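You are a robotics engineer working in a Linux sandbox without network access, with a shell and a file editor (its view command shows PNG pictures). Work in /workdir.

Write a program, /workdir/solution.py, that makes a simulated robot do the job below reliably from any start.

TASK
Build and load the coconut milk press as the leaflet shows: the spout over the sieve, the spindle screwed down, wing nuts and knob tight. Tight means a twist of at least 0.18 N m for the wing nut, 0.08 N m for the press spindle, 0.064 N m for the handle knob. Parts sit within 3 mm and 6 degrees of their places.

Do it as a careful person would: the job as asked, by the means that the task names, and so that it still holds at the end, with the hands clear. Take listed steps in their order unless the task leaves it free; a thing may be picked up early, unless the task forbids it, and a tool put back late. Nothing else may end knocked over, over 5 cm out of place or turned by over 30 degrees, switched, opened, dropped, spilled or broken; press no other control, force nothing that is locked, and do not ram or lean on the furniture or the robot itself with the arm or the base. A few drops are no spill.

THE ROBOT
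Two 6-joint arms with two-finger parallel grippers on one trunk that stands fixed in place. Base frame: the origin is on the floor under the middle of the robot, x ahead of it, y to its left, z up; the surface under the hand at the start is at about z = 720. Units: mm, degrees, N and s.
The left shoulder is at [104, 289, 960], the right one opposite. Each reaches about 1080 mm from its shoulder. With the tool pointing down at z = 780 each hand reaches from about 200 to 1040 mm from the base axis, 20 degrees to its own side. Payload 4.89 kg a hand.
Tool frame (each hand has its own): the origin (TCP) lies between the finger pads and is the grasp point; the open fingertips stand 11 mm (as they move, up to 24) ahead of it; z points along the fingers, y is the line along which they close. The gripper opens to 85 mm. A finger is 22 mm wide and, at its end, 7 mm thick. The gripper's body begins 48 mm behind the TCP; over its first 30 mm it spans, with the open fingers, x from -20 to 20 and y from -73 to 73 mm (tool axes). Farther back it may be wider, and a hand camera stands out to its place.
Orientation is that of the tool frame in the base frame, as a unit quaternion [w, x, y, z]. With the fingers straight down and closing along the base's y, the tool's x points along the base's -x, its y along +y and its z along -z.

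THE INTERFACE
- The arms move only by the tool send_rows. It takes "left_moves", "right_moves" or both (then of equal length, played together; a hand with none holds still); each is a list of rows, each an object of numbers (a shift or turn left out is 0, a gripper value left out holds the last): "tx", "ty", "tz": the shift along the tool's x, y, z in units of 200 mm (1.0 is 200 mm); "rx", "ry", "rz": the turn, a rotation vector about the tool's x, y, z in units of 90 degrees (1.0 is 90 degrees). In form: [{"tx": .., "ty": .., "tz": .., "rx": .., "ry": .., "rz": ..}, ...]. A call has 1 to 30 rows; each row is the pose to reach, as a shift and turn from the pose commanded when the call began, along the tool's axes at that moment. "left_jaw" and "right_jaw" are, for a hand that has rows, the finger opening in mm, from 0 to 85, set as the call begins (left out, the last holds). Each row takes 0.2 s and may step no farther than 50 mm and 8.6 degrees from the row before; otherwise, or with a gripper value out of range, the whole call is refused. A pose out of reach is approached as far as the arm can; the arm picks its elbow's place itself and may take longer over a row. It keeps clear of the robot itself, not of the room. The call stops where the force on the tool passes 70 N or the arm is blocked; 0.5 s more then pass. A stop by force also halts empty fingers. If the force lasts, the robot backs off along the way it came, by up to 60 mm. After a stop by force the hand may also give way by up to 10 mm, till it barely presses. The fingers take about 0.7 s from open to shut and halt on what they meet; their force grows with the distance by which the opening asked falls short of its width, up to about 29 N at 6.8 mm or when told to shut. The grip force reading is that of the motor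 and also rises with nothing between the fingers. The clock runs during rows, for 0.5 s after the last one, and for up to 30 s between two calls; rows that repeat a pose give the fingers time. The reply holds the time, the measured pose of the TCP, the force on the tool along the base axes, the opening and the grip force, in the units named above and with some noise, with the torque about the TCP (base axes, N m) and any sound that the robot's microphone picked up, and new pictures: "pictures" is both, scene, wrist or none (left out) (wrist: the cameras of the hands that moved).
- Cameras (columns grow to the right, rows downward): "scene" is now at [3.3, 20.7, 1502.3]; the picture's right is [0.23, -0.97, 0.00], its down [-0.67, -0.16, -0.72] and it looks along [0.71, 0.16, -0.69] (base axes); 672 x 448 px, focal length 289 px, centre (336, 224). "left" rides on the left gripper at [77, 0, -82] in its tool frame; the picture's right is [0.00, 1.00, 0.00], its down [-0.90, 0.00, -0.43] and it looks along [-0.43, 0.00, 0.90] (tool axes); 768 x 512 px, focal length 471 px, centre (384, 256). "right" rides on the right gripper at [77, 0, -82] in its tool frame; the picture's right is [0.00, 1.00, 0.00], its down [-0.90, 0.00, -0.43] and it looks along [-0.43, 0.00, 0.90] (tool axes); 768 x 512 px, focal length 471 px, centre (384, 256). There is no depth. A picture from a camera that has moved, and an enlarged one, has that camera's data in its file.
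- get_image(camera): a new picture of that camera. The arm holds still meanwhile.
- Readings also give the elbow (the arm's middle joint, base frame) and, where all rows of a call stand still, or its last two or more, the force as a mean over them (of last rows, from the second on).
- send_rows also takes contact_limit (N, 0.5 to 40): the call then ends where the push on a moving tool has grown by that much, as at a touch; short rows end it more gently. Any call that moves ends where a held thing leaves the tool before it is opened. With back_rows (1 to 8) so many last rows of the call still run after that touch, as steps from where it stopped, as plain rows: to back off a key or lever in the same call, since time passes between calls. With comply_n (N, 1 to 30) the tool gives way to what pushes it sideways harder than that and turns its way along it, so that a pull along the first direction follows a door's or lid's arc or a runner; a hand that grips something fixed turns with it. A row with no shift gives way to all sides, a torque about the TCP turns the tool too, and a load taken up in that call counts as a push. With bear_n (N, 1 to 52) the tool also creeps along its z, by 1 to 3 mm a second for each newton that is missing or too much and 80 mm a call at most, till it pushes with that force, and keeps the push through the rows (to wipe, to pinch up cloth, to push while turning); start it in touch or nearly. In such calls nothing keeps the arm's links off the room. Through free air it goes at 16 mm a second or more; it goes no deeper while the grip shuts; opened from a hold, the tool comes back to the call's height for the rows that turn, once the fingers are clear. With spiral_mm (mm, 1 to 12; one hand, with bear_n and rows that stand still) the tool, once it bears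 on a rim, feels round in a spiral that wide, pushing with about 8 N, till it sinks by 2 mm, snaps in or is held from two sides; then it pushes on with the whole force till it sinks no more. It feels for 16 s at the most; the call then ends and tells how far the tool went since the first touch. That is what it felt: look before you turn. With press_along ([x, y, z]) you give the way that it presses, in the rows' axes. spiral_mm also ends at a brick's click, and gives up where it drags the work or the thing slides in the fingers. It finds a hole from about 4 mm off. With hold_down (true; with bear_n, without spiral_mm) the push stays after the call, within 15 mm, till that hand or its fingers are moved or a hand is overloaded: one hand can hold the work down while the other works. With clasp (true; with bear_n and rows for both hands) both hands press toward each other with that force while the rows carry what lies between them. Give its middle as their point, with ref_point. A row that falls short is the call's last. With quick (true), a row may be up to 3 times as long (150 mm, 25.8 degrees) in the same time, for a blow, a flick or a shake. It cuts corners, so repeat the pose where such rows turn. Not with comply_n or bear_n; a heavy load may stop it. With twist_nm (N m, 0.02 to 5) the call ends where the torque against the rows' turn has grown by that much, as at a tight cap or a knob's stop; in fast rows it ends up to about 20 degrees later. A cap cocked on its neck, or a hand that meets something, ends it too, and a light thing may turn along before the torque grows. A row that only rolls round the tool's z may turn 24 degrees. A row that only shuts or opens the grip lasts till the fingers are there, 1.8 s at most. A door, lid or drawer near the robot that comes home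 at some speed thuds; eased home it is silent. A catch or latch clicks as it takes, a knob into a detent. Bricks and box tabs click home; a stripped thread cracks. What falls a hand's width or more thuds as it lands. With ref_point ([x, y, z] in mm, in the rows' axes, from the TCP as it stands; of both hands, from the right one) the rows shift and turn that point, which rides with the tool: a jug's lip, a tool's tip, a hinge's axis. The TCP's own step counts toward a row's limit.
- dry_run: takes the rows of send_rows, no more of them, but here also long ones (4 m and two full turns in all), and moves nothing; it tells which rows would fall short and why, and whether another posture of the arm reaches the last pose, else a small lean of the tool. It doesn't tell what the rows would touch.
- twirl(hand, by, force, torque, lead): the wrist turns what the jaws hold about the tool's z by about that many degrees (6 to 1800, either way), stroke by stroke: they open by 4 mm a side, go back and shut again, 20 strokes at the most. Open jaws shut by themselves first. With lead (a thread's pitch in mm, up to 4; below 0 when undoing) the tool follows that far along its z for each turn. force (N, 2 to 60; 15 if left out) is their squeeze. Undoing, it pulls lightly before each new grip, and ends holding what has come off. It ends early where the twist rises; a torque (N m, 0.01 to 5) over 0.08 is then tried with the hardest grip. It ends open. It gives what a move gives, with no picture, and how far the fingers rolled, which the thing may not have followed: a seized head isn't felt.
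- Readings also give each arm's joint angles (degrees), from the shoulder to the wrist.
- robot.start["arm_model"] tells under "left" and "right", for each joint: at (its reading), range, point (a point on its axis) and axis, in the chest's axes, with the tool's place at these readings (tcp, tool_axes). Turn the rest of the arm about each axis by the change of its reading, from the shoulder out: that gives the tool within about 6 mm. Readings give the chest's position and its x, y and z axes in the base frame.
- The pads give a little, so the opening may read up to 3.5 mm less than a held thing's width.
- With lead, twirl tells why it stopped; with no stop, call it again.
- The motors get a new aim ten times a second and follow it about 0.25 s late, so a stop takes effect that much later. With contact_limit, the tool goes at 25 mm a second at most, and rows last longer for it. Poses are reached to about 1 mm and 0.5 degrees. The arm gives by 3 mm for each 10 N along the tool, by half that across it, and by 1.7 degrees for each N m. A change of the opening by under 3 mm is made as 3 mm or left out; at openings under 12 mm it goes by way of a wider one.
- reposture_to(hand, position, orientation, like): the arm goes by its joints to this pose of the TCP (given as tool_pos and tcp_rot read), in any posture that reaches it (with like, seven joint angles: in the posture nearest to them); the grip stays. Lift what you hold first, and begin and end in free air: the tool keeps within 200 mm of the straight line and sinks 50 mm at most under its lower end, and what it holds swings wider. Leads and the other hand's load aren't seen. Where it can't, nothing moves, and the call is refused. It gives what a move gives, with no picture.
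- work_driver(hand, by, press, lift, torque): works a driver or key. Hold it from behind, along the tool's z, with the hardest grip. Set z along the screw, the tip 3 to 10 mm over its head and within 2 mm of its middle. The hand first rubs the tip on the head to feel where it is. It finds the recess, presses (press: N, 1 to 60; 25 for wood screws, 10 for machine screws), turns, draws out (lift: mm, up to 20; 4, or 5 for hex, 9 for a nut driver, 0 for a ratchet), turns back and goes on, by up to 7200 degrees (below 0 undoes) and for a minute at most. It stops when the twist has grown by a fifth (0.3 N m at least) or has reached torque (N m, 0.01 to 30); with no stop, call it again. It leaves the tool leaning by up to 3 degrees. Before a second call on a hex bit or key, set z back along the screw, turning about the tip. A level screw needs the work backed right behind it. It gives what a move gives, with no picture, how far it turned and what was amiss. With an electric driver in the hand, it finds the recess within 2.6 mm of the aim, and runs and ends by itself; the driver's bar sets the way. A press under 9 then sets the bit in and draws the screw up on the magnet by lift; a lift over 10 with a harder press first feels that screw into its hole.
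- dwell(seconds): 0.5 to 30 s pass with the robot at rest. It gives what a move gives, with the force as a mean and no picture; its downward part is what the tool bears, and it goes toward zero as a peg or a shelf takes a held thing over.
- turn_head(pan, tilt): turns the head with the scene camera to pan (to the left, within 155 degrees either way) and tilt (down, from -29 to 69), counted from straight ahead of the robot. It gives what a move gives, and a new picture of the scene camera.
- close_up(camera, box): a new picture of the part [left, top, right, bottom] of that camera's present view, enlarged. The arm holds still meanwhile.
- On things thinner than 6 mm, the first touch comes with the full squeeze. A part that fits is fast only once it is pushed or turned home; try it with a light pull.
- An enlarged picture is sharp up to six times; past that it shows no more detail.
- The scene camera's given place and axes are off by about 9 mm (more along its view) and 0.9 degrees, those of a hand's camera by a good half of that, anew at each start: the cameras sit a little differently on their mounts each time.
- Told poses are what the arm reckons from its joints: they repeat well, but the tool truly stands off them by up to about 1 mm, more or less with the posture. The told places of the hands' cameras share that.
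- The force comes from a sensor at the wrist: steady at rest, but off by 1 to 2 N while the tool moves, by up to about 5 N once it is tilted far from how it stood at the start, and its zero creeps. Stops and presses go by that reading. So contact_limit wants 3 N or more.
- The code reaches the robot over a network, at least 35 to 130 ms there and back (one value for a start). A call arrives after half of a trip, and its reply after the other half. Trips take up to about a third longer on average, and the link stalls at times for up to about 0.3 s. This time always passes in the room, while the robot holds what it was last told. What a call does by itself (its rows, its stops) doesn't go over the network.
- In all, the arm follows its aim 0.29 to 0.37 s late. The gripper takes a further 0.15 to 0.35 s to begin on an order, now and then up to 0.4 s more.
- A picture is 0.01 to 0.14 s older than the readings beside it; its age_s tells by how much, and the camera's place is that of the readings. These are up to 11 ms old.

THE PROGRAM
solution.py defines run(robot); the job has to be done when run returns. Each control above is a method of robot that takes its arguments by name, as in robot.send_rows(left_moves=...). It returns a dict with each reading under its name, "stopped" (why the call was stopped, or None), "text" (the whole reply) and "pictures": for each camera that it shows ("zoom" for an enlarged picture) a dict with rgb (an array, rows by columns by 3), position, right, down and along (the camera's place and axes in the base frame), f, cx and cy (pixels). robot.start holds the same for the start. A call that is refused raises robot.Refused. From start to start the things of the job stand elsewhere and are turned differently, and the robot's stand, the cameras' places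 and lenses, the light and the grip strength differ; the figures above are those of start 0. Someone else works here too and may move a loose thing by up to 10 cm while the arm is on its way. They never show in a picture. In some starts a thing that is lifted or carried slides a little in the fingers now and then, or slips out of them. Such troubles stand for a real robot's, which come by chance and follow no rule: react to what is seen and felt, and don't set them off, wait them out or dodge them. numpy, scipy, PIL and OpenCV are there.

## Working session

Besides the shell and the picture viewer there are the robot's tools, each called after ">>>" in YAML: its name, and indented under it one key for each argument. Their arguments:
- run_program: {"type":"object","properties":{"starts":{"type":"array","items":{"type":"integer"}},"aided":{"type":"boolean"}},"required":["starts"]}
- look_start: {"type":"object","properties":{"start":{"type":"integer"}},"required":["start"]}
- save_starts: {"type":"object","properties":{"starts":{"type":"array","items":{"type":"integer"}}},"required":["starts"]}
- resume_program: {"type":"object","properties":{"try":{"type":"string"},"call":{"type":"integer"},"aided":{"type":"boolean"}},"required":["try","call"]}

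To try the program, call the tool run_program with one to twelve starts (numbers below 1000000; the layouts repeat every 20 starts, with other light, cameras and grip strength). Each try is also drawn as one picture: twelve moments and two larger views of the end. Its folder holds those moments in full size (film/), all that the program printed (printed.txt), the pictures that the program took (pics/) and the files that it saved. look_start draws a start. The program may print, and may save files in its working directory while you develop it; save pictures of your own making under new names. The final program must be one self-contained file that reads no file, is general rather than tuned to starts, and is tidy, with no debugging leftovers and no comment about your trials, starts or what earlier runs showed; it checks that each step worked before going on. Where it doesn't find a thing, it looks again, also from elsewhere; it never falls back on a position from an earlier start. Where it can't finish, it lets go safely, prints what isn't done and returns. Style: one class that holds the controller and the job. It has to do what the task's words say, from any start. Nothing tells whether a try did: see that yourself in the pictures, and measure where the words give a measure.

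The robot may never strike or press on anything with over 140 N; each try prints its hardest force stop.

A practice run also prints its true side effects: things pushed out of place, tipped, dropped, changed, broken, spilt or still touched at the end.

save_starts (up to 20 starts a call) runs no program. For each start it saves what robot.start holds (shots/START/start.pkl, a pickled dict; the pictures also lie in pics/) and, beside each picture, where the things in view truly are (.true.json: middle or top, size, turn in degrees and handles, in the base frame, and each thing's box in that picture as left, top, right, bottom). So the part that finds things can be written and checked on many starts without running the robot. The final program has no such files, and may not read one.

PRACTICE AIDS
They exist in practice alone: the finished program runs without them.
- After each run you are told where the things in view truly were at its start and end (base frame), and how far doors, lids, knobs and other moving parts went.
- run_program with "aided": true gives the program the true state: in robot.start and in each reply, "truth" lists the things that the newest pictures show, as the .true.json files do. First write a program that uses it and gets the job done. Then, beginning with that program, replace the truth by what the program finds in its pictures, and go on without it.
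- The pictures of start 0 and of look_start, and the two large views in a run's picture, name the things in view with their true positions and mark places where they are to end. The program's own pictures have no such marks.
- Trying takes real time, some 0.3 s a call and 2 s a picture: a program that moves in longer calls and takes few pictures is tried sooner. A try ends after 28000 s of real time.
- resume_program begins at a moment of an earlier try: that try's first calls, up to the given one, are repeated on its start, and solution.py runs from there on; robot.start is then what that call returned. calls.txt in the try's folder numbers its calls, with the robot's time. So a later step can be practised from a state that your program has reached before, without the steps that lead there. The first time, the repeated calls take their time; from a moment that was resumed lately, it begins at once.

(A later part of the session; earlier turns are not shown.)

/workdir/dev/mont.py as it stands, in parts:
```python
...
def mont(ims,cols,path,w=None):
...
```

>>> run_program:
  starts: [172,173,174,175,176,177,178,179,180,181,182,183]

```text
start 172: the program ran to its end; ended at 1601 s after 945 calls; force stops 0; side effects: none; picture: runs/048_start172/film.png
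truly, at the start (base frame, mm): press stand middle [860.0, 3.0, 817.0], turned -97.0 degrees; catch beaker middle [698.0, 200.0, 742.0], turned -88.0 degrees; milk sieve middle [788.0, 204.0, 734.0], turned -88.0 degrees; drip pan middle [845.0, 351.0, 737.0], turned -88.0 degrees; strainer dish middle [877.0, 223.0, 733.0], turned -88.0 degrees; press cylinder middle [698.0, 365.0, 757.0], turned -88.0 degrees; coconut bundle middle [740.0, 282.0, 742.0], turned -88.0 degrees; wooden plunger middle [715.0, -211.0, 744.0], turned -95.0 degrees; cross beam middle [903.0, -301.0, 732.0], turned -95.0 degrees; turning handle middle [823.0, -352.0, 729.0], turned 60.0 degrees; wing nut middle [667.0, -294.0, 734.0], turned -143.0 degrees; wing nut middle [711.0, -411.0, 734.0], turned 17.0 degrees; press spindle middle [800.0, -208.0, 765.0], turned -95.0 degrees; handle knob middle [789.0, -253.0, 733.0], turned 160.0 degrees; teal press tray middle [789.0, 289.0, 726.0], turned -88.0 degrees; teal spindle tray middle [799.0, -293.0, 733.0], turned -95.0 degrees
truly, at the end (base frame, mm): press stand middle [860.0, 3.0, 817.0], turned -97.0 degrees; catch beaker middle [804.0, 10.0, 752.0], turned -110.0 degrees; milk sieve middle [804.0, 10.0, 766.0], turned -110.0 degrees; drip pan middle [883.0, 0.0, 791.0], turned -97.0 degrees; strainer dish middle [900.0, -1.0, 791.0], turned -21.0 degrees; press cylinder middle [901.0, -1.0, 820.0], turned 25.0 degrees; wooden plunger middle [900.0, -1.0, 843.0], turned -72.0 degrees; cross beam middle [901.0, -1.0, 893.0], turned 83.0 degrees; turning handle middle [901.0, -1.0, 928.0], turned 22.0 degrees; wing nut middle [911.0, 85.0, 911.0], turned 31.0 degrees; press spindle middle [901.0, -1.0, 904.0], turned 142.0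 degrees; handle knob middle [901.0, -1.0, 943.0], turned -22.0 degrees
The press is built and loaded.

start 173: the program ran to its end; ended at 980 s after 567 calls; force stops 0; side effects: none; picture: runs/048_start173/film.png
truly, at the start (base frame, mm): press stand middle [775.0, -45.0, 817.0], turned -176.0 degrees; catch beaker middle [591.0, 219.0, 742.0], turned -105.0 degrees; milk sieve middle [678.0, 195.0, 734.0], turned -105.0 degrees; drip pan middle [777.0, 318.0, 737.0], turned -105.0 degrees; strainer dish middle [769.0, 186.0, 733.0], turned -105.0 degrees; press cylinder middle [641.0, 376.0, 757.0], turned -105.0 degrees; coconut bundle middle [655.0, 284.0, 742.0], turned -105.0 degrees; wooden plunger middle [622.0, -267.0, 744.0], turned -98.0 degrees; cross beam middle [804.0, -368.0, 732.0], turned -98.0 degrees; turning handle middle [734.0, -404.0, 729.0], turned -98.0 degrees; wing nut middle [606.0, -441.0, 734.0], turned -5.0 degrees; wing nut middle [564.0, -393.0, 734.0], turned 168.0 degrees; press spindle middle [707.0, -269.0, 765.0], turned -98.0 degrees; handle knob middle [693.0, -354.0, 733.0], turned -56.0 degrees; teal spindle tray middle [700.0, -354.0, 733.0], turned -98.0 degrees; teal press tray middle [705.0, 276.0, 726.0], turned -105.0 degrees
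truly, at the end (base frame, mm): press stand middle [775.0, -45.0, 817.0], turned -177.0 degrees; catch beaker middle [771.0, 11.0, 752.0], turned -175.0 degrees; milk sieve middle [771.0, 10.0, 766.0], turned -162.0 degrees; drip pan middle [777.0, -69.0, 791.0], turned -177.0 degrees; strainer dish middle [777.0, -86.0, 791.0], turned -117.0 degrees; press cylinder middle [778.0, -86.0, 820.0], turned -146.0 degrees; coconut bundle middle [778.0, -86.0, 805.0], turned -131.0 degrees; wooden plunger middle [778.0, -85.0, 843.0], turned -80.0 degrees; cross beam middle [777.0, -86.0, 893.0], turned -176.0 degrees; turning handle middle [777.0, -86.0, 928.0], turned 33.0 degrees; press spindle middle [777.0, -86.0, 904.0], turned -86.0 degrees; handle knob middle [777.0, -86.0, 943.0], turned -37.0 degrees; ladle middle [417.0, 875.0, 802.0], turned -11.0 degrees; teal spindle tray middle [700.0, -354.0, 733.0], turned -98.0 degrees
The press is built and loaded.

start 174: the program ran to its end; ended at 1062 s after 568 calls; force stops 0; side effects: none; picture: runs/048_start174/film.png
truly, at the start (base frame, mm): press stand middle [777.0, -78.0, 817.0], turned 179.0 degrees; catch beaker middle [592.0, 220.0, 742.0], turned -106.0 degrees; milk sieve middle [679.0, 195.0, 734.0], turned -106.0 degrees; drip pan middle [779.0, 317.0, 737.0], turned -106.0 degrees; strainer dish middle [775.0, 194.0, 733.0], turned -27.0 degrees; press cylinder middle [644.0, 376.0, 757.0], turned -106.0 degrees; coconut bundle middle [657.0, 284.0, 742.0], turned -106.0 degrees; wooden plunger middle [590.0, -267.0, 744.0], turned -88.0 degrees; cross beam middle [788.0, -337.0, 732.0], turned -88.0 degrees; turning handle middle [699.0, -325.0, 729.0], turned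 -11.0 degrees; wing nut middle [698.0, -397.0, 734.0], turned 73.0 degrees; wing nut middle [689.0, -452.0, 734.0], turned -48.0 degrees; press spindle middle [675.0, -255.0, 765.0], turned -88.0 degrees; handle knob middle [573.0, -509.0, 729.0], turned -161.0 degrees; teal spindle tray middle [683.0, -340.0, 733.0], turned -88.0 degrees; teal press tray middle [707.0, 275.0, 726.0], turned -106.0 degrees
truly, at the end (base frame, mm): press stand middle [777.0, -77.0, 817.0], turned 179.0 degrees; catch beaker middle [778.0, -22.0, 752.0], turned 163.0 degrees; milk sieve middle [778.0, -22.0, 766.0], turned -167.0 degrees; drip pan middle [777.0, -101.0, 791.0], turned 179.0 degrees; strainer dish middle [776.0, -117.0, 791.0], turned -59.0 degrees; press cylinder middle [777.0, -117.0, 820.0], turned -152.0 degrees; coconut bundle middle [777.0, -117.0, 805.0], turned -137.0 degrees; wooden plunger middle [777.0, -117.0, 843.0], turned -74.0 degrees; cross beam middle [776.0, -117.0, 893.0], turned -1.0 degrees; turning handle middle [776.0, -117.0, 928.0], turned 42.0 degrees; wing nut middle [864.0, -119.0, 911.0], turned -11.0 degrees; wing nut middle [688.0, -115.0, 911.0], turned -9.0 degrees; press spindle middle [776.0, -117.0, 904.0], turned -77.0 degrees; handle knob middle [776.0, -117.0, 943.0], turned -58.0 degrees; ladle middle [417.0, 875.0, 802.0], turned -11.0 degrees; teal spindle tray middle [683.0, -340.0, 733.0], turned -88.0 degrees
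catch beaker: it is not where it was seen
coconut bundle: it does not sit right
The press is built and loaded.

start 175: the program ran to its end; ended at 1096 s after 614 calls; force stops 0; side effects: none; picture: runs/048_start175/film.png
truly, at the start (base frame, mm): press stand middle [687.0, -20.0, 817.0], turned -91.0 degrees; catch beaker middle [530.0, 234.0, 742.0], turned -98.0 degrees; milk sieve middle [619.0, 222.0, 734.0], turned -98.0 degrees; drip pan middle [697.0, 363.0, 737.0], turned -9.0 degrees; strainer dish middle [711.0, 224.0, 733.0], turned -98.0 degrees; press cylinder middle [560.0, 397.0, 757.0], turned -98.0 degrees; coconut bundle middle [586.0, 307.0, 742.0], turned -98.0 degrees; wooden plunger middle [558.0, -224.0, 744.0], turned -91.0 degrees; cross beam middle [752.0, -302.0, 732.0], turned -91.0 degrees; turning handle middle [689.0, -270.0, 729.0], turned 85.0 degrees; wing nut middle [630.0, -293.0, 734.0], turned -163.0 degrees; wing nut middle [515.0, -342.0, 735.0], turned 166.0 degrees; press spindle middle [643.0, -215.0, 765.0], turned -91.0 degrees; handle knob middle [613.0, -398.0, 733.0], turned 117.0 degrees; teal spindle tray middle [647.0, -300.0, 733.0], turned -91.0 degrees; teal press tray middle [636.0, 306.0, 726.0], turned -98.0 degrees
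truly, at the end (base frame, mm): press stand middle [687.0, -20.0, 817.0], turned -91.0 degrees; catch beaker middle [631.0, -19.0, 752.0], turned -114.0 degrees; milk sieve middle [631.0, -19.0, 766.0], turned -115.0 degrees; drip pan middle [710.0, -20.0, 791.0], turned -91.0 degrees; strainer dish middle [728.0, -21.0, 791.0], turned -131.0 degrees; press cylinder middle [728.0, -20.0, 820.0], turned -143.0 degrees; coconut bundle middle [728.0, -21.0, 805.0], turned -130.0 degrees; wooden plunger middle [728.0, -20.0, 843.0], turned -77.0 degrees; cross beam middle [727.0, -22.0, 893.0], turned 89.0 degrees; turning handle middle [728.0, -22.0, 928.0], turned 29.0 degrees; wing nut middle [726.0, -109.0, 911.0], turned 169.0 degrees; wing nut middle [729.0, 67.0, 911.0], turned -174.0 degrees; press spindle middle [727.0, -22.0, 904.0], turned -91.0 degrees; handle knob middle [727.0, -22.0, 943.0], turned -169.0 degrees; teal press tray middle [636.0, 306.0, 726.0], turned -98.0 degrees; teal spindle tray middle [647.0, -300.0, 733.0], turned -91.0 degrees
coconut bundle: it does not sit right
The press is built and loaded.

start 176: the program ran to its end; ended at 1139 s after 611 calls; force stops 0; side effects: none; picture: runs/048_start176/film.png
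truly, at the start (base frame, mm): press stand middle [824.0, -58.0, 817.0], turned -91.0 degrees; catch beaker middle [656.0, 182.0, 742.0], turned -99.0 degrees; milk sieve middle [745.0, 168.0, 734.0], turned -99.0 degrees; drip pan middle [829.0, 301.0, 737.0], turned -99.0 degrees; strainer dish middle [848.0, 146.0, 733.0], turned 41.0 degrees; press cylinder middle [688.0, 344.0, 757.0], turned -99.0 degrees; coconut bundle middle [713.0, 254.0, 742.0], turned -99.0 degrees; wooden plunger middle [647.0, -270.0, 744.0], turned -86.0 degrees; cross beam middle [847.0, -333.0, 732.0], turned -86.0 degrees; turning handle middle [795.0, -349.0, 729.0], turned -78.0 degrees; wing nut middle [665.0, -359.0, 734.0], turned 86.0 degrees; wing nut middle [703.0, -447.0, 734.0], turned 123.0 degrees; press spindle middle [731.0, -255.0, 765.0], turned -86.0 degrees; handle knob middle [622.0, -369.0, 733.0], turned 163.0 degrees; teal press tray middle [763.0, 251.0, 726.0], turned -99.0 degrees; teal spindle tray middle [742.0, -339.0, 733.0], turned -86.0 degrees
truly, at the end (base frame, mm): press stand middle [824.0, -58.0, 817.0], turned -91.0 degrees; catch beaker middle [768.0, -57.0, 752.0], turned -100.0 degrees; milk sieve middle [768.0, -57.0, 766.0], turned -100.0 degrees; drip pan middle [847.0, -59.0, 791.0], turned -92.0 degrees; strainer dish middle [863.0, -59.0, 791.0], turned 129.0 degrees; press cylinder middle [864.0, -60.0, 820.0], turned 20.0 degrees; wooden plunger middle [864.0, -60.0, 843.0], turned -73.0 degrees; cross beam middle [863.0, -59.0, 893.0], turned 89.0 degrees; turning handle middle [863.0, -59.0, 928.0], turned 39.0 degrees; wing nut middle [861.0, -147.0, 911.0], turned -102.0 degrees; wing nut middle [866.0, 29.0, 911.0],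 turned 80.0 degrees; press spindle middle [863.0, -59.0, 904.0], turned -76.0 degrees; handle knob middle [863.0, -59.0, 943.0], turned 177.0 degrees; ladle middle [467.0, 875.0, 802.0], turned -11.0 degrees
first wing nut: the fingers did not close on it
The press is built and loaded.

start 177: the program ran to its end; ended at 1120 s after 584 calls; force stops 0; side effects: none; picture: runs/048_start177/film.png
truly, at the start (base frame, mm): press stand middle [852.0, -4.0, 817.0], turned 81.0 degrees; catch beaker middle [689.0, 220.0, 742.0], turned -96.0 degrees; milk sieve middle [778.0, 211.0, 734.0], turned -96.0 degrees; drip pan middle [855.0, 349.0, 737.0], turned -96.0 degrees; strainer dish middle [870.0, 217.0, 733.0], turned -96.0 degrees; press cylinder middle [712.0, 383.0, 757.0], turned -96.0 degrees; coconut bundle middle [741.0, 295.0, 742.0], turned -96.0 degrees; wooden plunger middle [721.0, -236.0, 744.0], turned -89.0 degrees; cross beam middle [918.0, -308.0, 732.0], turned -89.0 degrees; turning handle middle [834.0, -308.0, 729.0], turned 92.0 degrees; wing nut middle [712.0, -423.0, 734.0], turned -99.0 degrees; wing nut middle [782.0, -297.0, 734.0], turned -98.0 degrees; press spindle middle [806.0, -225.0, 765.0], turned -89.0 degrees; handle knob middle [863.0, -419.0, 733.0], turned -148.0 degrees; teal press tray middle [792.0, 295.0, 726.0], turned -96.0 degrees; teal spindle tray middle [813.0, -309.0, 733.0], turned -89.0 degrees
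truly, at the end (base frame, mm): press stand middle [852.0, -4.0, 817.0], turned 81.0 degrees; milk sieve middle [908.0, -15.0, 766.0], turned 101.0 degrees; drip pan middle [828.0, -2.0, 791.0], turned 80.0 degrees; strainer dish middle [811.0, 2.0, 791.0], turned -136.0 degrees; press cylinder middle [812.0, 2.0, 820.0], turned -150.0 degrees; wooden plunger middle [811.0, 2.0, 843.0], turned -68.0 degrees; cross beam middle [813.0, 1.0, 893.0], turned 81.0 degrees; turning handle middle [813.0, 2.0, 928.0], turned -145.0 degrees; wing nut middle [826.0, 89.0, 911.0], turned 44.0 degrees; press spindle middle [813.0, 1.0, 904.0], turned -85.0 degrees; handle knob middle [813.0, 1.0, 943.0], turned -53.0 degrees
strainer dish: it slipped out of the fingers
plunger: it is not where it was seen
The press is built and loaded.

start 178: the program ran to its end; ended at 1273 s after 697 calls; force stops 0; side effects: none; picture: runs/048_start178/film.png
truly, at the start (base frame, mm): press stand middle [920.0, 84.0, 817.0], turned 91.0 degrees; catch beaker middle [726.0, 337.0, 742.0], turned -97.0 degrees; milk sieve middle [815.0, 326.0, 734.0], turned -97.0 degrees; drip pan middle [894.0, 463.0, 737.0], turned -97.0 degrees; strainer dish middle [906.0, 331.0, 733.0], turned -97.0 degrees; press cylinder middle [751.0, 500.0, 757.0], turned -97.0 degrees; coconut bundle middle [779.0, 411.0, 742.0], turned -97.0 degrees; wooden plunger middle [758.0, -121.0, 744.0], turned -90.0 degrees; cross beam middle [949.0, -167.0, 732.0], turned -92.0 degrees; turning handle middle [845.0, -354.0, 725.0], turned -175.0 degrees; wing nut middle [801.0, -271.0, 734.0], turned -6.0 degrees; wing nut middle [744.0, -307.0, 734.0], turned 147.0 degrees; press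 spindle middle [843.0, -111.0, 765.0], turned -90.0 degrees; handle knob middle [816.0, -219.0, 733.0], turned -15.0 degrees; teal press tray middle [830.0, 410.0, 726.0], turned -97.0 degrees
truly, at the end (base frame, mm): press stand middle [920.0, 84.0, 817.0], turned 92.0 degrees; milk sieve middle [977.0, 86.0, 766.0], turned 54.0 degrees; drip pan middle [897.0, 83.0, 791.0], turned 91.0 degrees; strainer dish middle [880.0, 83.0, 791.0], turned -6.0 degrees; press cylinder middle [880.0, 82.0, 820.0], turned -140.0 degrees; wooden plunger middle [881.0, 83.0, 843.0], turned 121.0 degrees; cross beam middle [880.0, 84.0, 893.0], turned -88.0 degrees; turning handle middle [880.0, 84.0, 928.0], turned -147.0 degrees; wing nut middle [878.0, 171.0, 911.0], turned 9.0 degrees; wing nut middle [883.0, -5.0, 911.0], turned 66.0 degrees; press spindle middle [880.0, 84.0, 904.0], turned -148.0 degrees; handle knob middle [880.0, 84.0, 943.0], turned -103.0 degrees
drip pan: it does not sit right
The press is built and loaded.

start 179: the program ran to its end; ended at 966 s after 555 calls; force stops 0; side effects: none; picture: runs/048_start179/film.png
truly, at the start (base frame, mm): press stand middle [706.0, -8.0, 817.0], turned 1.0 degrees; catch beaker middle [623.0, 183.0, 742.0], turned -84.0 degrees; milk sieve middle [712.0, 193.0, 734.0], turned -84.0 degrees; drip pan middle [760.0, 343.0, 737.0], turned -84.0 degrees; strainer dish middle [800.0, 217.0, 733.0], turned -84.0 degrees; press cylinder middle [612.0, 348.0, 757.0], turned -84.0 degrees; coconut bundle middle [659.0, 267.0, 742.0], turned -84.0 degrees; wooden plunger middle [607.0, -210.0, 744.0], turned -92.0 degrees; cross beam middle [799.0, -293.0, 732.0], turned -92.0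 degrees; turning handle middle [733.0, -363.0, 729.0], turned 72.0 degrees; wing nut middle [648.0, -288.0, 734.0], turned 131.0 degrees; wing nut middle [640.0, -458.0, 730.0], turned 8.0 degrees; press spindle middle [693.0, -203.0, 765.0], turned -92.0 degrees; handle knob middle [638.0, -405.0, 733.0], turned -21.0 degrees; teal press tray middle [708.0, 278.0, 726.0], turned -84.0 degrees; teal spindle tray middle [694.0, -288.0, 733.0], turned -92.0 degrees
truly, at the end (base frame, mm): press stand middle [706.0, -8.0, 817.0], turned 0.0 degrees; catch beaker middle [708.0, -64.0, 752.0], turned -144.0 degrees; milk sieve middle [708.0, -63.0, 766.0], turned -143.0 degrees; drip pan middle [707.0, 15.0, 791.0], turned 0.0 degrees; strainer dish middle [707.0, 32.0, 791.0], turned -112.0 degrees; press cylinder middle [707.0, 32.0, 820.0], turned -98.0 degrees; coconut bundle middle [707.0, 32.0, 805.0], turned -97.0 degrees; wooden plunger middle [707.0, 32.0, 843.0], turned -77.0 degrees; cross beam middle [706.0, 32.0, 893.0], turned -180.0 degrees; turning handle middle [706.0, 32.0, 928.0], turned 46.0 degrees; wing nut middle [618.0, 31.0, 911.0], turned -173.0 degrees; press spindle middle [706.0, 32.0, 904.0], turned -74.0 degrees; handle knob middle [706.0, 32.0, 943.0], turned 100.0 degrees
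The press is built and loaded.

start 180: the program ran to its end; ended at 1111 s after 601 calls; force stops 0; side effects: none; picture: runs/048_start180/film.png
truly, at the start (base frame, mm): press stand middle [790.0, 154.0, 817.0], turned -176.0 degrees; catch beaker middle [698.0, 368.0, 742.0], turned -76.0 degrees; milk sieve middle [785.0, 389.0, 734.0], turned -76.0 degrees; drip pan middle [811.0, 545.0, 737.0], turned -76.0 degrees; strainer dish middle [869.0, 426.0, 733.0], turned -76.0 degrees; press cylinder middle [665.0, 530.0, 757.0], turned -76.0 degrees; coconut bundle middle [722.0, 456.0, 742.0], turned -76.0 degrees; wooden plunger middle [652.0, -54.0, 744.0], turned -86.0 degrees; cross beam middle [851.0, -117.0, 732.0], turned -86.0 degrees; turning handle middle [789.0, -166.0, 729.0], turned -86.0 degrees; wing nut middle [738.0, -245.0, 734.0], turned -155.0 degrees; wing nut middle [669.0, -153.0, 734.0], turned -156.0 degrees; press spindle middle [736.0, -39.0, 765.0], turned -86.0 degrees; handle knob middle [626.0, -219.0, 733.0], turned 118.0 degrees; teal spindle tray middle [746.0, -123.0, 733.0], turned -86.0 degrees; teal press tray middle [769.0, 473.0, 726.0], turned -76.0 degrees
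truly, at the end (base frame, mm): press stand middle [790.0, 154.0, 817.0], turned -176.0 degrees; catch beaker middle [786.0, 210.0, 752.0], turned -147.0 degrees; milk sieve middle [786.0, 210.0, 766.0], turned -162.0 degrees; drip pan middle [793.0, 130.0, 791.0], turned -176.0 degrees; strainer dish middle [793.0, 113.0, 791.0], turned -117.0 degrees; press cylinder middle [793.0, 112.0, 820.0], turned -116.0 degrees; wooden plunger middle [793.0, 112.0, 843.0], turned -67.0 degrees; cross beam middle [792.0, 114.0, 893.0], turned -176.0 degrees; turning handle middle [792.0, 114.0, 928.0], turned -147.0 degrees; wing nut middle [881.0, 120.0, 911.0], turned 27.0 degrees; wing nut middle [705.0, 107.0, 911.0], turned -171.0 degrees; press spindle middle [792.0, 114.0, 904.0], turned 153.0 degrees; handle knob middle [792.0, 114.0, 943.0], turned 136.0 degrees; teal press tray middle [769.0, 473.0, 726.0], turned -76.0 degrees
The press is built and loaded.

start 181: the program ran to its end; ended at 1028 s after 586 calls; force stops 0; side effects: none; picture: runs/048_start181/film.png
truly, at the start (base frame, mm): press stand middle [757.0, 40.0, 817.0], turned 164.0 degrees; catch beaker middle [695.0, 280.0, 742.0], turned -99.0 degrees; milk sieve middle [784.0, 266.0, 734.0], turned -99.0 degrees; drip pan middle [917.0, 381.0, 738.0], turned 85.0 degrees; strainer dish middle [875.0, 268.0, 733.0], turned -99.0 degrees; press cylinder middle [726.0, 442.0, 757.0], turned -99.0 degrees; coconut bundle middle [751.0, 352.0, 742.0], turned -99.0 degrees; wooden plunger middle [708.0, -171.0, 744.0], turned -90.0 degrees; cross beam middle [903.0, -246.0, 732.0], turned -90.0 degrees; turning handle middle [794.0, -317.0, 729.0], turned -151.0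 degrees; wing nut middle [731.0, -233.0, 734.0], turned 10.0 degrees; wing nut middle [690.0, -410.0, 730.0], turned 54.0 degrees; press spindle middle [793.0, -161.0, 765.0], turned -90.0 degrees; handle knob middle [853.0, -195.0, 733.0], turned -31.0 degrees; teal spindle tray middle [798.0, -246.0, 733.0], turned -90.0 degrees; teal press tray middle [801.0, 350.0, 726.0], turned -99.0 degrees
truly, at the end (base frame, mm): press stand middle [757.0, 40.0, 817.0], turned 164.0 degrees; catch beaker middle [772.0, 94.0, 752.0], turned -40.0 degrees; milk sieve middle [772.0, 93.0, 766.0], turned -40.0 degrees; drip pan middle [751.0, 16.0, 791.0], turned 164.0 degrees; strainer dish middle [746.0, 0.0, 791.0], turned -145.0 degrees; press cylinder middle [746.0, 1.0, 820.0], turned -130.0 degrees; coconut bundle middle [747.0, 1.0, 805.0], turned -115.0 degrees; wooden plunger middle [746.0, 1.0, 843.0], turned -76.0 degrees; cross beam middle [745.0, 2.0, 893.0], turned 164.0 degrees; turning handle middle [745.0, 3.0, 928.0], turned 179.0 degrees; wing nut middle [830.0, -23.0, 911.0], turned -9.0 degrees; press spindle middle [745.0, 2.0, 904.0], turned -61.0 degrees; handle knob middle [745.0, 2.0, 943.0], turned -3.0 degrees
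strainer dish: it is not where it was seen
The press is built and loaded.

start 182: the program ran to its end; ended at 1162 s after 613 calls; force stops 0; side effects: none; picture: runs/048_start182/film.png
truly, at the start (base frame, mm): press stand middle [802.0, 144.0, 817.0], turned -93.0 degrees; catch beaker middle [670.0, 363.0, 742.0], turned -95.0 degrees; milk sieve middle [760.0, 354.0, 734.0], turned -95.0 degrees; drip pan middle [836.0, 493.0, 737.0], turned -95.0 degrees; strainer dish middle [851.0, 361.0, 733.0], turned -95.0 degrees; press cylinder middle [692.0, 526.0, 757.0], turned -95.0 degrees; coconut bundle middle [722.0, 438.0, 742.0], turned -95.0 degrees; wooden plunger middle [658.0, -71.0, 744.0], turned -90.0 degrees; cross beam middle [868.0, -163.0, 732.0], turned -91.0 degrees; turning handle middle [788.0, -191.0, 729.0], turned -90.0 degrees; wing nut middle [725.0, -140.0, 734.0], turned -74.0 degrees; wing nut middle [614.0, -206.0, 734.0], turned -104.0 degrees; press spindle middle [743.0, -61.0, 765.0], turned -90.0 degrees; handle knob middle [739.0, -248.0, 733.0], turned -37.0 degrees; teal spindle tray middle [748.0, -146.0, 733.0], turned -90.0 degrees; teal press tray middle [773.0, 438.0, 726.0], turned -95.0 degrees
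truly, at the end (base frame, mm): press stand middle [802.0, 144.0, 817.0], turned -93.0 degrees; catch beaker middle [747.0, 147.0, 752.0], turned -113.0 degrees; milk sieve middle [747.0, 147.0, 766.0], turned -113.0 degrees; drip pan middle [826.0, 143.0, 791.0], turned -92.0 degrees; strainer dish middle [843.0, 141.0, 791.0], turned -129.0 degrees; press cylinder middle [843.0, 141.0, 820.0], turned -143.0 degrees; wooden plunger middle [843.0, 142.0, 843.0], turned 118.0 degrees; cross beam middle [843.0, 143.0, 893.0], turned 87.0 degrees; turning handle middle [843.0, 143.0, 928.0], turned 42.0 degrees; wing nut middle [846.0, 231.0, 911.0], turned -148.0 degrees; wing nut middle [838.0, 55.0, 911.0], turned 62.0 degrees; press spindle middle [843.0, 143.0, 904.0], turned 162.0 degrees; handle knob middle [843.0, 143.0, 943.0], turned 123.0 degrees; teal press tray middle [773.0, 438.0, 726.0], turned -95.0 degrees
coconut bundle: it does not sit right
The press is built and loaded.

start 183: the program ran to its end; ended at 1083 s after 583 calls; force stops 0; side effects: none; picture: runs/048_start183/film.png
truly, at the start (base frame, mm): press stand middle [730.0, 40.0, 817.0], turned 177.0 degrees; catch beaker middle [685.0, 305.0, 742.0], turned -100.0 degrees; milk sieve middle [774.0, 289.0, 734.0], turned -100.0 degrees; drip pan middle [887.0, 425.0, 737.0], turned -51.0 degrees; strainer dish middle [865.0, 288.0, 733.0], turned -100.0 degrees; press cylinder middle [721.0, 466.0, 757.0], turned -100.0 degrees; coconut bundle middle [743.0, 376.0, 742.0], turned -100.0 degrees; wooden plunger middle [658.0, -171.0, 744.0], turned -90.0 degrees; cross beam middle [853.0, -246.0, 732.0], turned -90.0 degrees; turning handle middle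 [788.0, -291.0, 729.0], turned -90.0 degrees; wing nut middle [670.0, -298.0, 734.0], turned -58.0 degrees; wing nut middle [635.0, -359.0, 734.0], turned 101.0 degrees; press spindle middle [743.0, -161.0, 765.0], turned -90.0 degrees; handle knob middle [710.0, -402.0, 729.0], turned -161.0 degrees; teal spindle tray middle [748.0, -246.0, 733.0], turned -90.0 degrees; teal press tray middle [794.0, 372.0, 726.0], turned -100.0 degrees
truly, at the end (base frame, mm): press stand middle [731.0, 40.0, 817.0], turned 176.0 degrees; catch beaker middle [734.0, 95.0, 752.0], turned -179.0 degrees; milk sieve middle [734.0, 95.0, 766.0], turned -179.0 degrees; drip pan middle [730.0, 16.0, 791.0], turned 176.0 degrees; strainer dish middle [728.0, 0.0, 791.0], turned -133.0 degrees; press cylinder middle [728.0, 0.0, 820.0], turned -134.0 degrees; coconut bundle middle [728.0, 0.0, 805.0], turned -135.0 degrees; wooden plunger middle [729.0, 0.0, 843.0], turned -79.0 degrees; cross beam middle [728.0, 1.0, 893.0], turned 176.0 degrees; turning handle middle [728.0, 1.0, 928.0], turned 176.0 degrees; press spindle middle [728.0, 1.0, 904.0], turned -64.0 degrees; handle knob middle [728.0, 1.0, 943.0], turned -60.0 degrees
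The press is built and loaded.
```

```bash
cd /workdir; cp -r dev/src dev/old/src_048; cp solution.py dev/old/solution_048.py; ls runs/048_start173 runs/048_start173/film | head -40; ls runs/048_start173/pics | tail -5; python3 -c "
from PIL import Image
print(Image.open('runs/048_start173/film.png').size)"; cat dev/mont.py
```

```text
runs/048_start173:
calls.txt
film
film.png
pics
printed.txt
solution.py

runs/048_start173/film:
00_0s.png
01_41s.png
02_80s.png
03_118s.png
04_170s.png
05_241s.png
06_299s.png
07_414s.png
08_577s.png
09_718s.png
10_846s.png
11_980s.png
561_zoom.png
618_right.json
618_right.png
619_zoom.json
619_zoom.png
(1280, 1000)
import numpy as np, cv2
from PIL import Image
def mont(ims,cols,path,w=None):
    if w: ims=[cv2.resize(i,(w,int(w*i.shape[0]/i.shape[1])),interpolation=cv2.INTER_AREA if w<i.shape[1] else cv2.INTER_CUBIC) for i in ims]
    H=max(i.shape[0] for i in ims); W=max(i.shape[1] for i in ims)
    rows=(len(ims)+cols-1)//cols
    M=np.zeros((rows*H,cols*W,3),np.uint8)
    for k,i in enumerate(ims):
        if i.ndim==2: i=np.dstack([i]*3)
        M[k//cols*H:k//cols*H+i.shape[0],k%cols*W:k%cols*W+i.shape[1]]=i
    Image.fromarray(M).save(path)
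```

View /workdir/runs/048_start173/film.png

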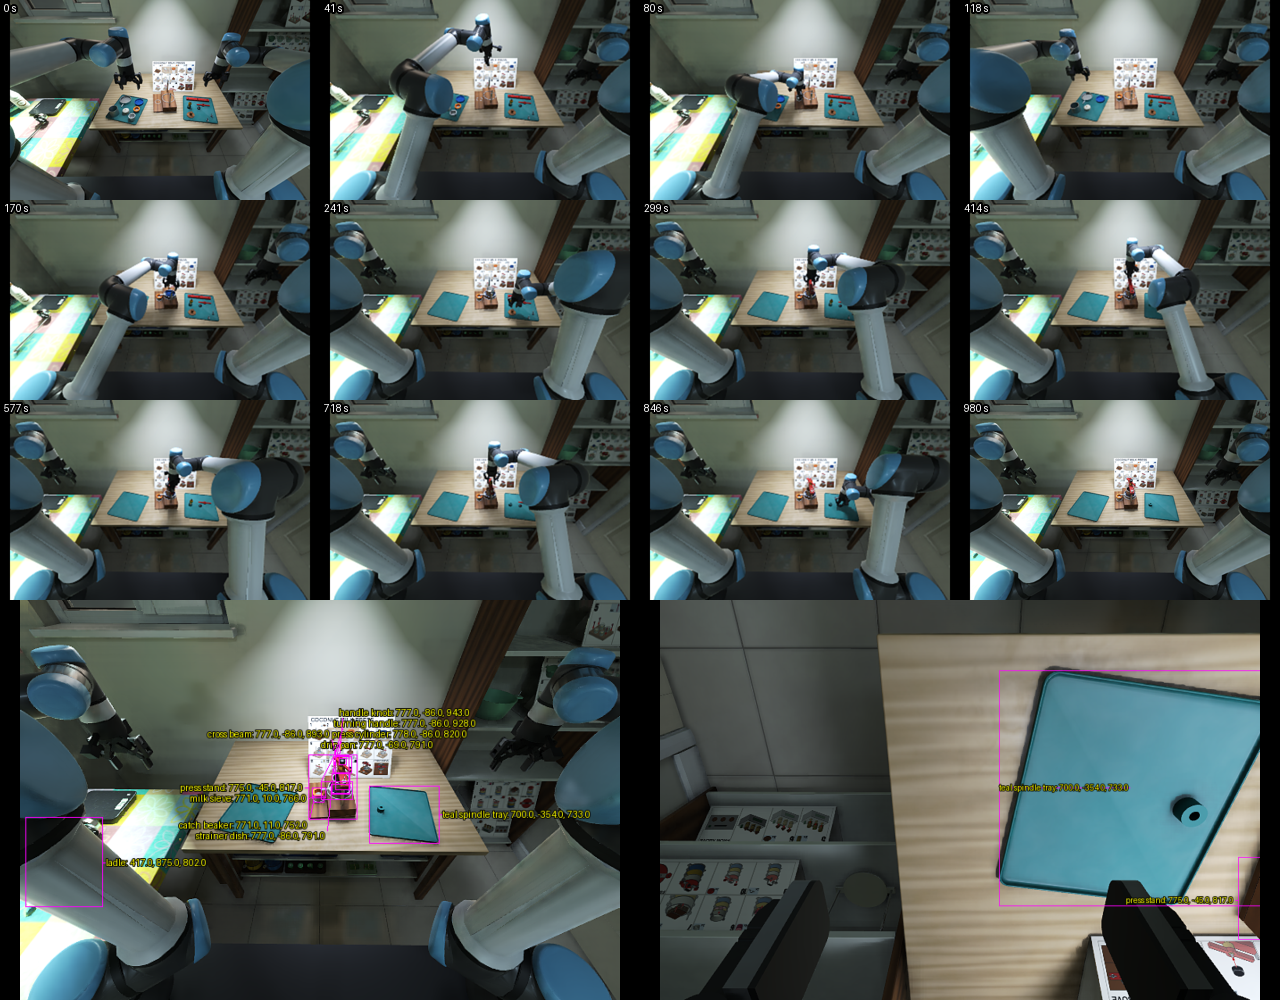

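```bash
cd /workdir/dev; cat > t_end.py <<'E'
import sys,glob,cv2,numpy as np
from mont import mont
ims=[]
for run in sorted(glob.glob(f'/workdir/runs/{sys.argv[1]}_*')):
    fs=sorted((f for f in glob.glob(run+'/pics/*.png') if 'zoom' not in f),key=lambda f:int(f.split('/')[-1].split('_')[0]))
    im=cv2.imread(fs[-1])[...,::-1]; im=(255*(im/255.)**.75).astype(np.uint8)[::-1,::-1].copy()
    cv2.putText(im,run[-3:],(5,40),0,1.4,(255,255,0),3); ims.append(im)
mont(ims,3,'/workdir/v/a.png',w=600)
E
python3 t_end.py 048
```

```text
(no output)
```

View /workdir/v/a.png

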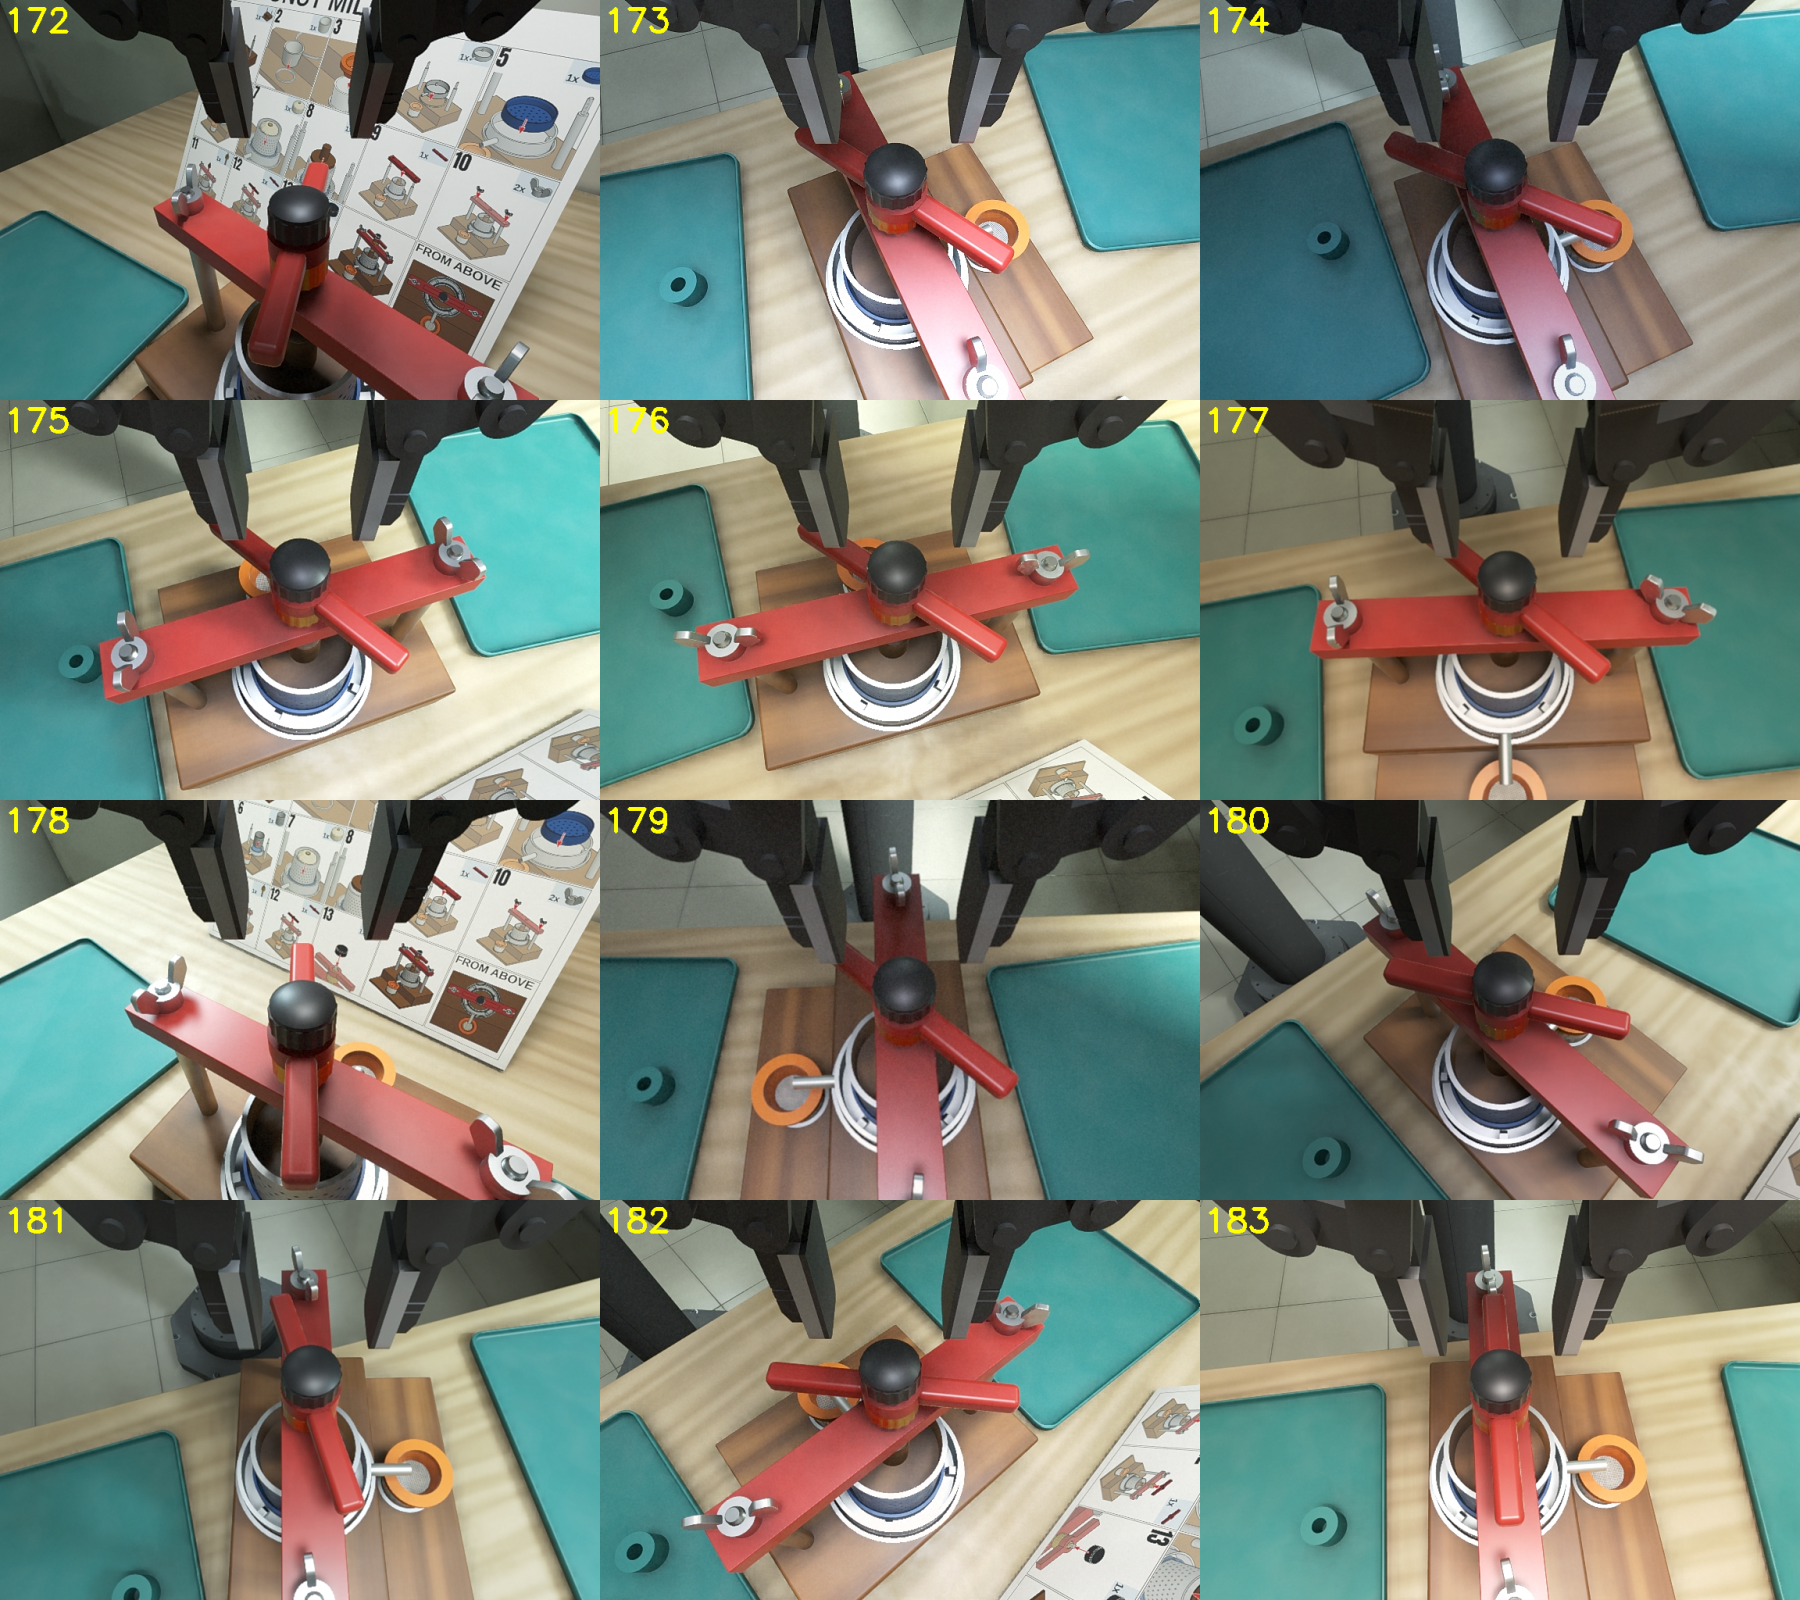

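```bash
cd /workdir/runs; for r in 144 147 149 152 153; do echo == $r; grep -h "wing nut" 047_start$r/log.txt | grep -o "TRUE (.*" | awk '{print $2,$3,$4,$5,$8}' | sort | uniq -c | sort -k1 -n -r | head -5; grep -m1 -h "stand True" 047_start$r/log.txt | cut -c1-150;  grep -h "loose" 047_start$r/log.txt | grep spindle | tail -1 | grep -o "tray.*"; done; cd ../dev; python3 t_close.py
```

```text
== 144
     26 (697.0 -231.0 718.0 y119.0 90
     24 (664.0 -41.0 908.0 y150.0 0
      8 (665.0 -39.0 908.0 y-155.0 0
      2 (780.0 -309.0 724.0 y179.0 0
      2 (751.0 -330.0 724.0 y176.0 0
   5    9.6  stand True (746.5 -18.5 720.0 y10.9 t0.0) sup 0.86 TRUE (751.4 -22.7 720.0 y11.0 t0.0) tilt 0
tray (798.6 -345.0 720.0 y-89.7 t0.0)
== 147
     59 (796.0 -4.0 908.0 y-163.0 0
     52 (845.0 -203.0 718.0 y51.0 121
      2 (710.0 -363.0 724.0 y172.0 0
      2 (697.0 -383.0 724.0 y173.0 0
      2 (647.0 -224.0 724.0 y-0.0 0
   5   10.1  stand True (706.9 9.3 720.0 y168.1 t0.0) sup 0.68 TRUE (709.7 14.9 720.0 y168.0 t0.0) tilt 0
tray (697.4 -255.1 720.0 y75.1 t0.0)
== 149
      8 (868.0 93.0 908.0 y-133.0 0
      5 (859.0 -190.0 718.0 y-30.0 121
      2 (825.0 -290.0 724.0 y10.0 0
      2 (823.0 -290.0 724.0 y10.0 0
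      2 (700.0 -317.0 724.0 y-49.0 0
   5    9.8  stand True (871.8 1.5 720.0 y-87.5 t0.0) sup 0.80 TRUE (872.0 4.4 720.0 y-88.0 t0.0) tilt 0
tray (809.2 -281.6 720.0 y-87.7 t0.0)
== 152
      7 (911.0 85.0 908.0 y39.0 0
      5 (820.0 -244.0 718.0 y37.0 90
      2 (721.0 -379.0 724.0 y18.0 0
      2 (711.0 -411.0 724.0 y17.0 0
      2 (690.0 -276.0 724.0 y-142.0 0
   5    9.7  stand True (900.9 -6.5 720.0 y-96.1 t0.0) sup 0.79 TRUE (899.7 -1.9 720.0 y-97.0 t0.0) tilt 0
tray (798.8 -294.7 720.0 y85.4 t0.0)
== 153
     46 (735.0 -175.0 714.0 y-124.0 121
     42 (865.0 -80.0 908.0 y19.0 0
      2 (606.0 -441.0 724.0 y-5.0 0
      2 (564.0 -393.0 724.0 y168.0 0
      1 (864.0 -80.0 941.0 y18.0 0
   5   10.2  stand True (775.0 -85.7 720.0 y-176.6 t0.0) sup 0.73 TRUE (777.8 -84.9 720.0 y-176.0 t0.0) tilt 0
tray (700.4 -355.4 720.0 y82.2 t0.0)
047_start152 135 [(121, np.float64(0.68), [826.1, -251.9, 724.2], -53, 31), (90, np.float64(0.59), [824.6, -252.9, 723.3], -56, 15)]
047_start147 110 [(90, np.float64(0.43), [850.0, -206.8, 723.4], -42, 9), (121, np.float64(0.35), [844.6, -201.4, 724.4], 137, 7)]
047_start153 88 [(121, np.float64(0.6), [728.5, -171.9, 723.0], 147, 1), (90, np.float64(0.39), [727.5, -170.9, 720.3], 147, 2)]
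047_start152 139 [(90, np.float64(0.62), [824.0, -252.6, 723.2], -54, 15), (121, np.float64(0.39), [825.9, -250.8, 725.1], -44, 0)]
```

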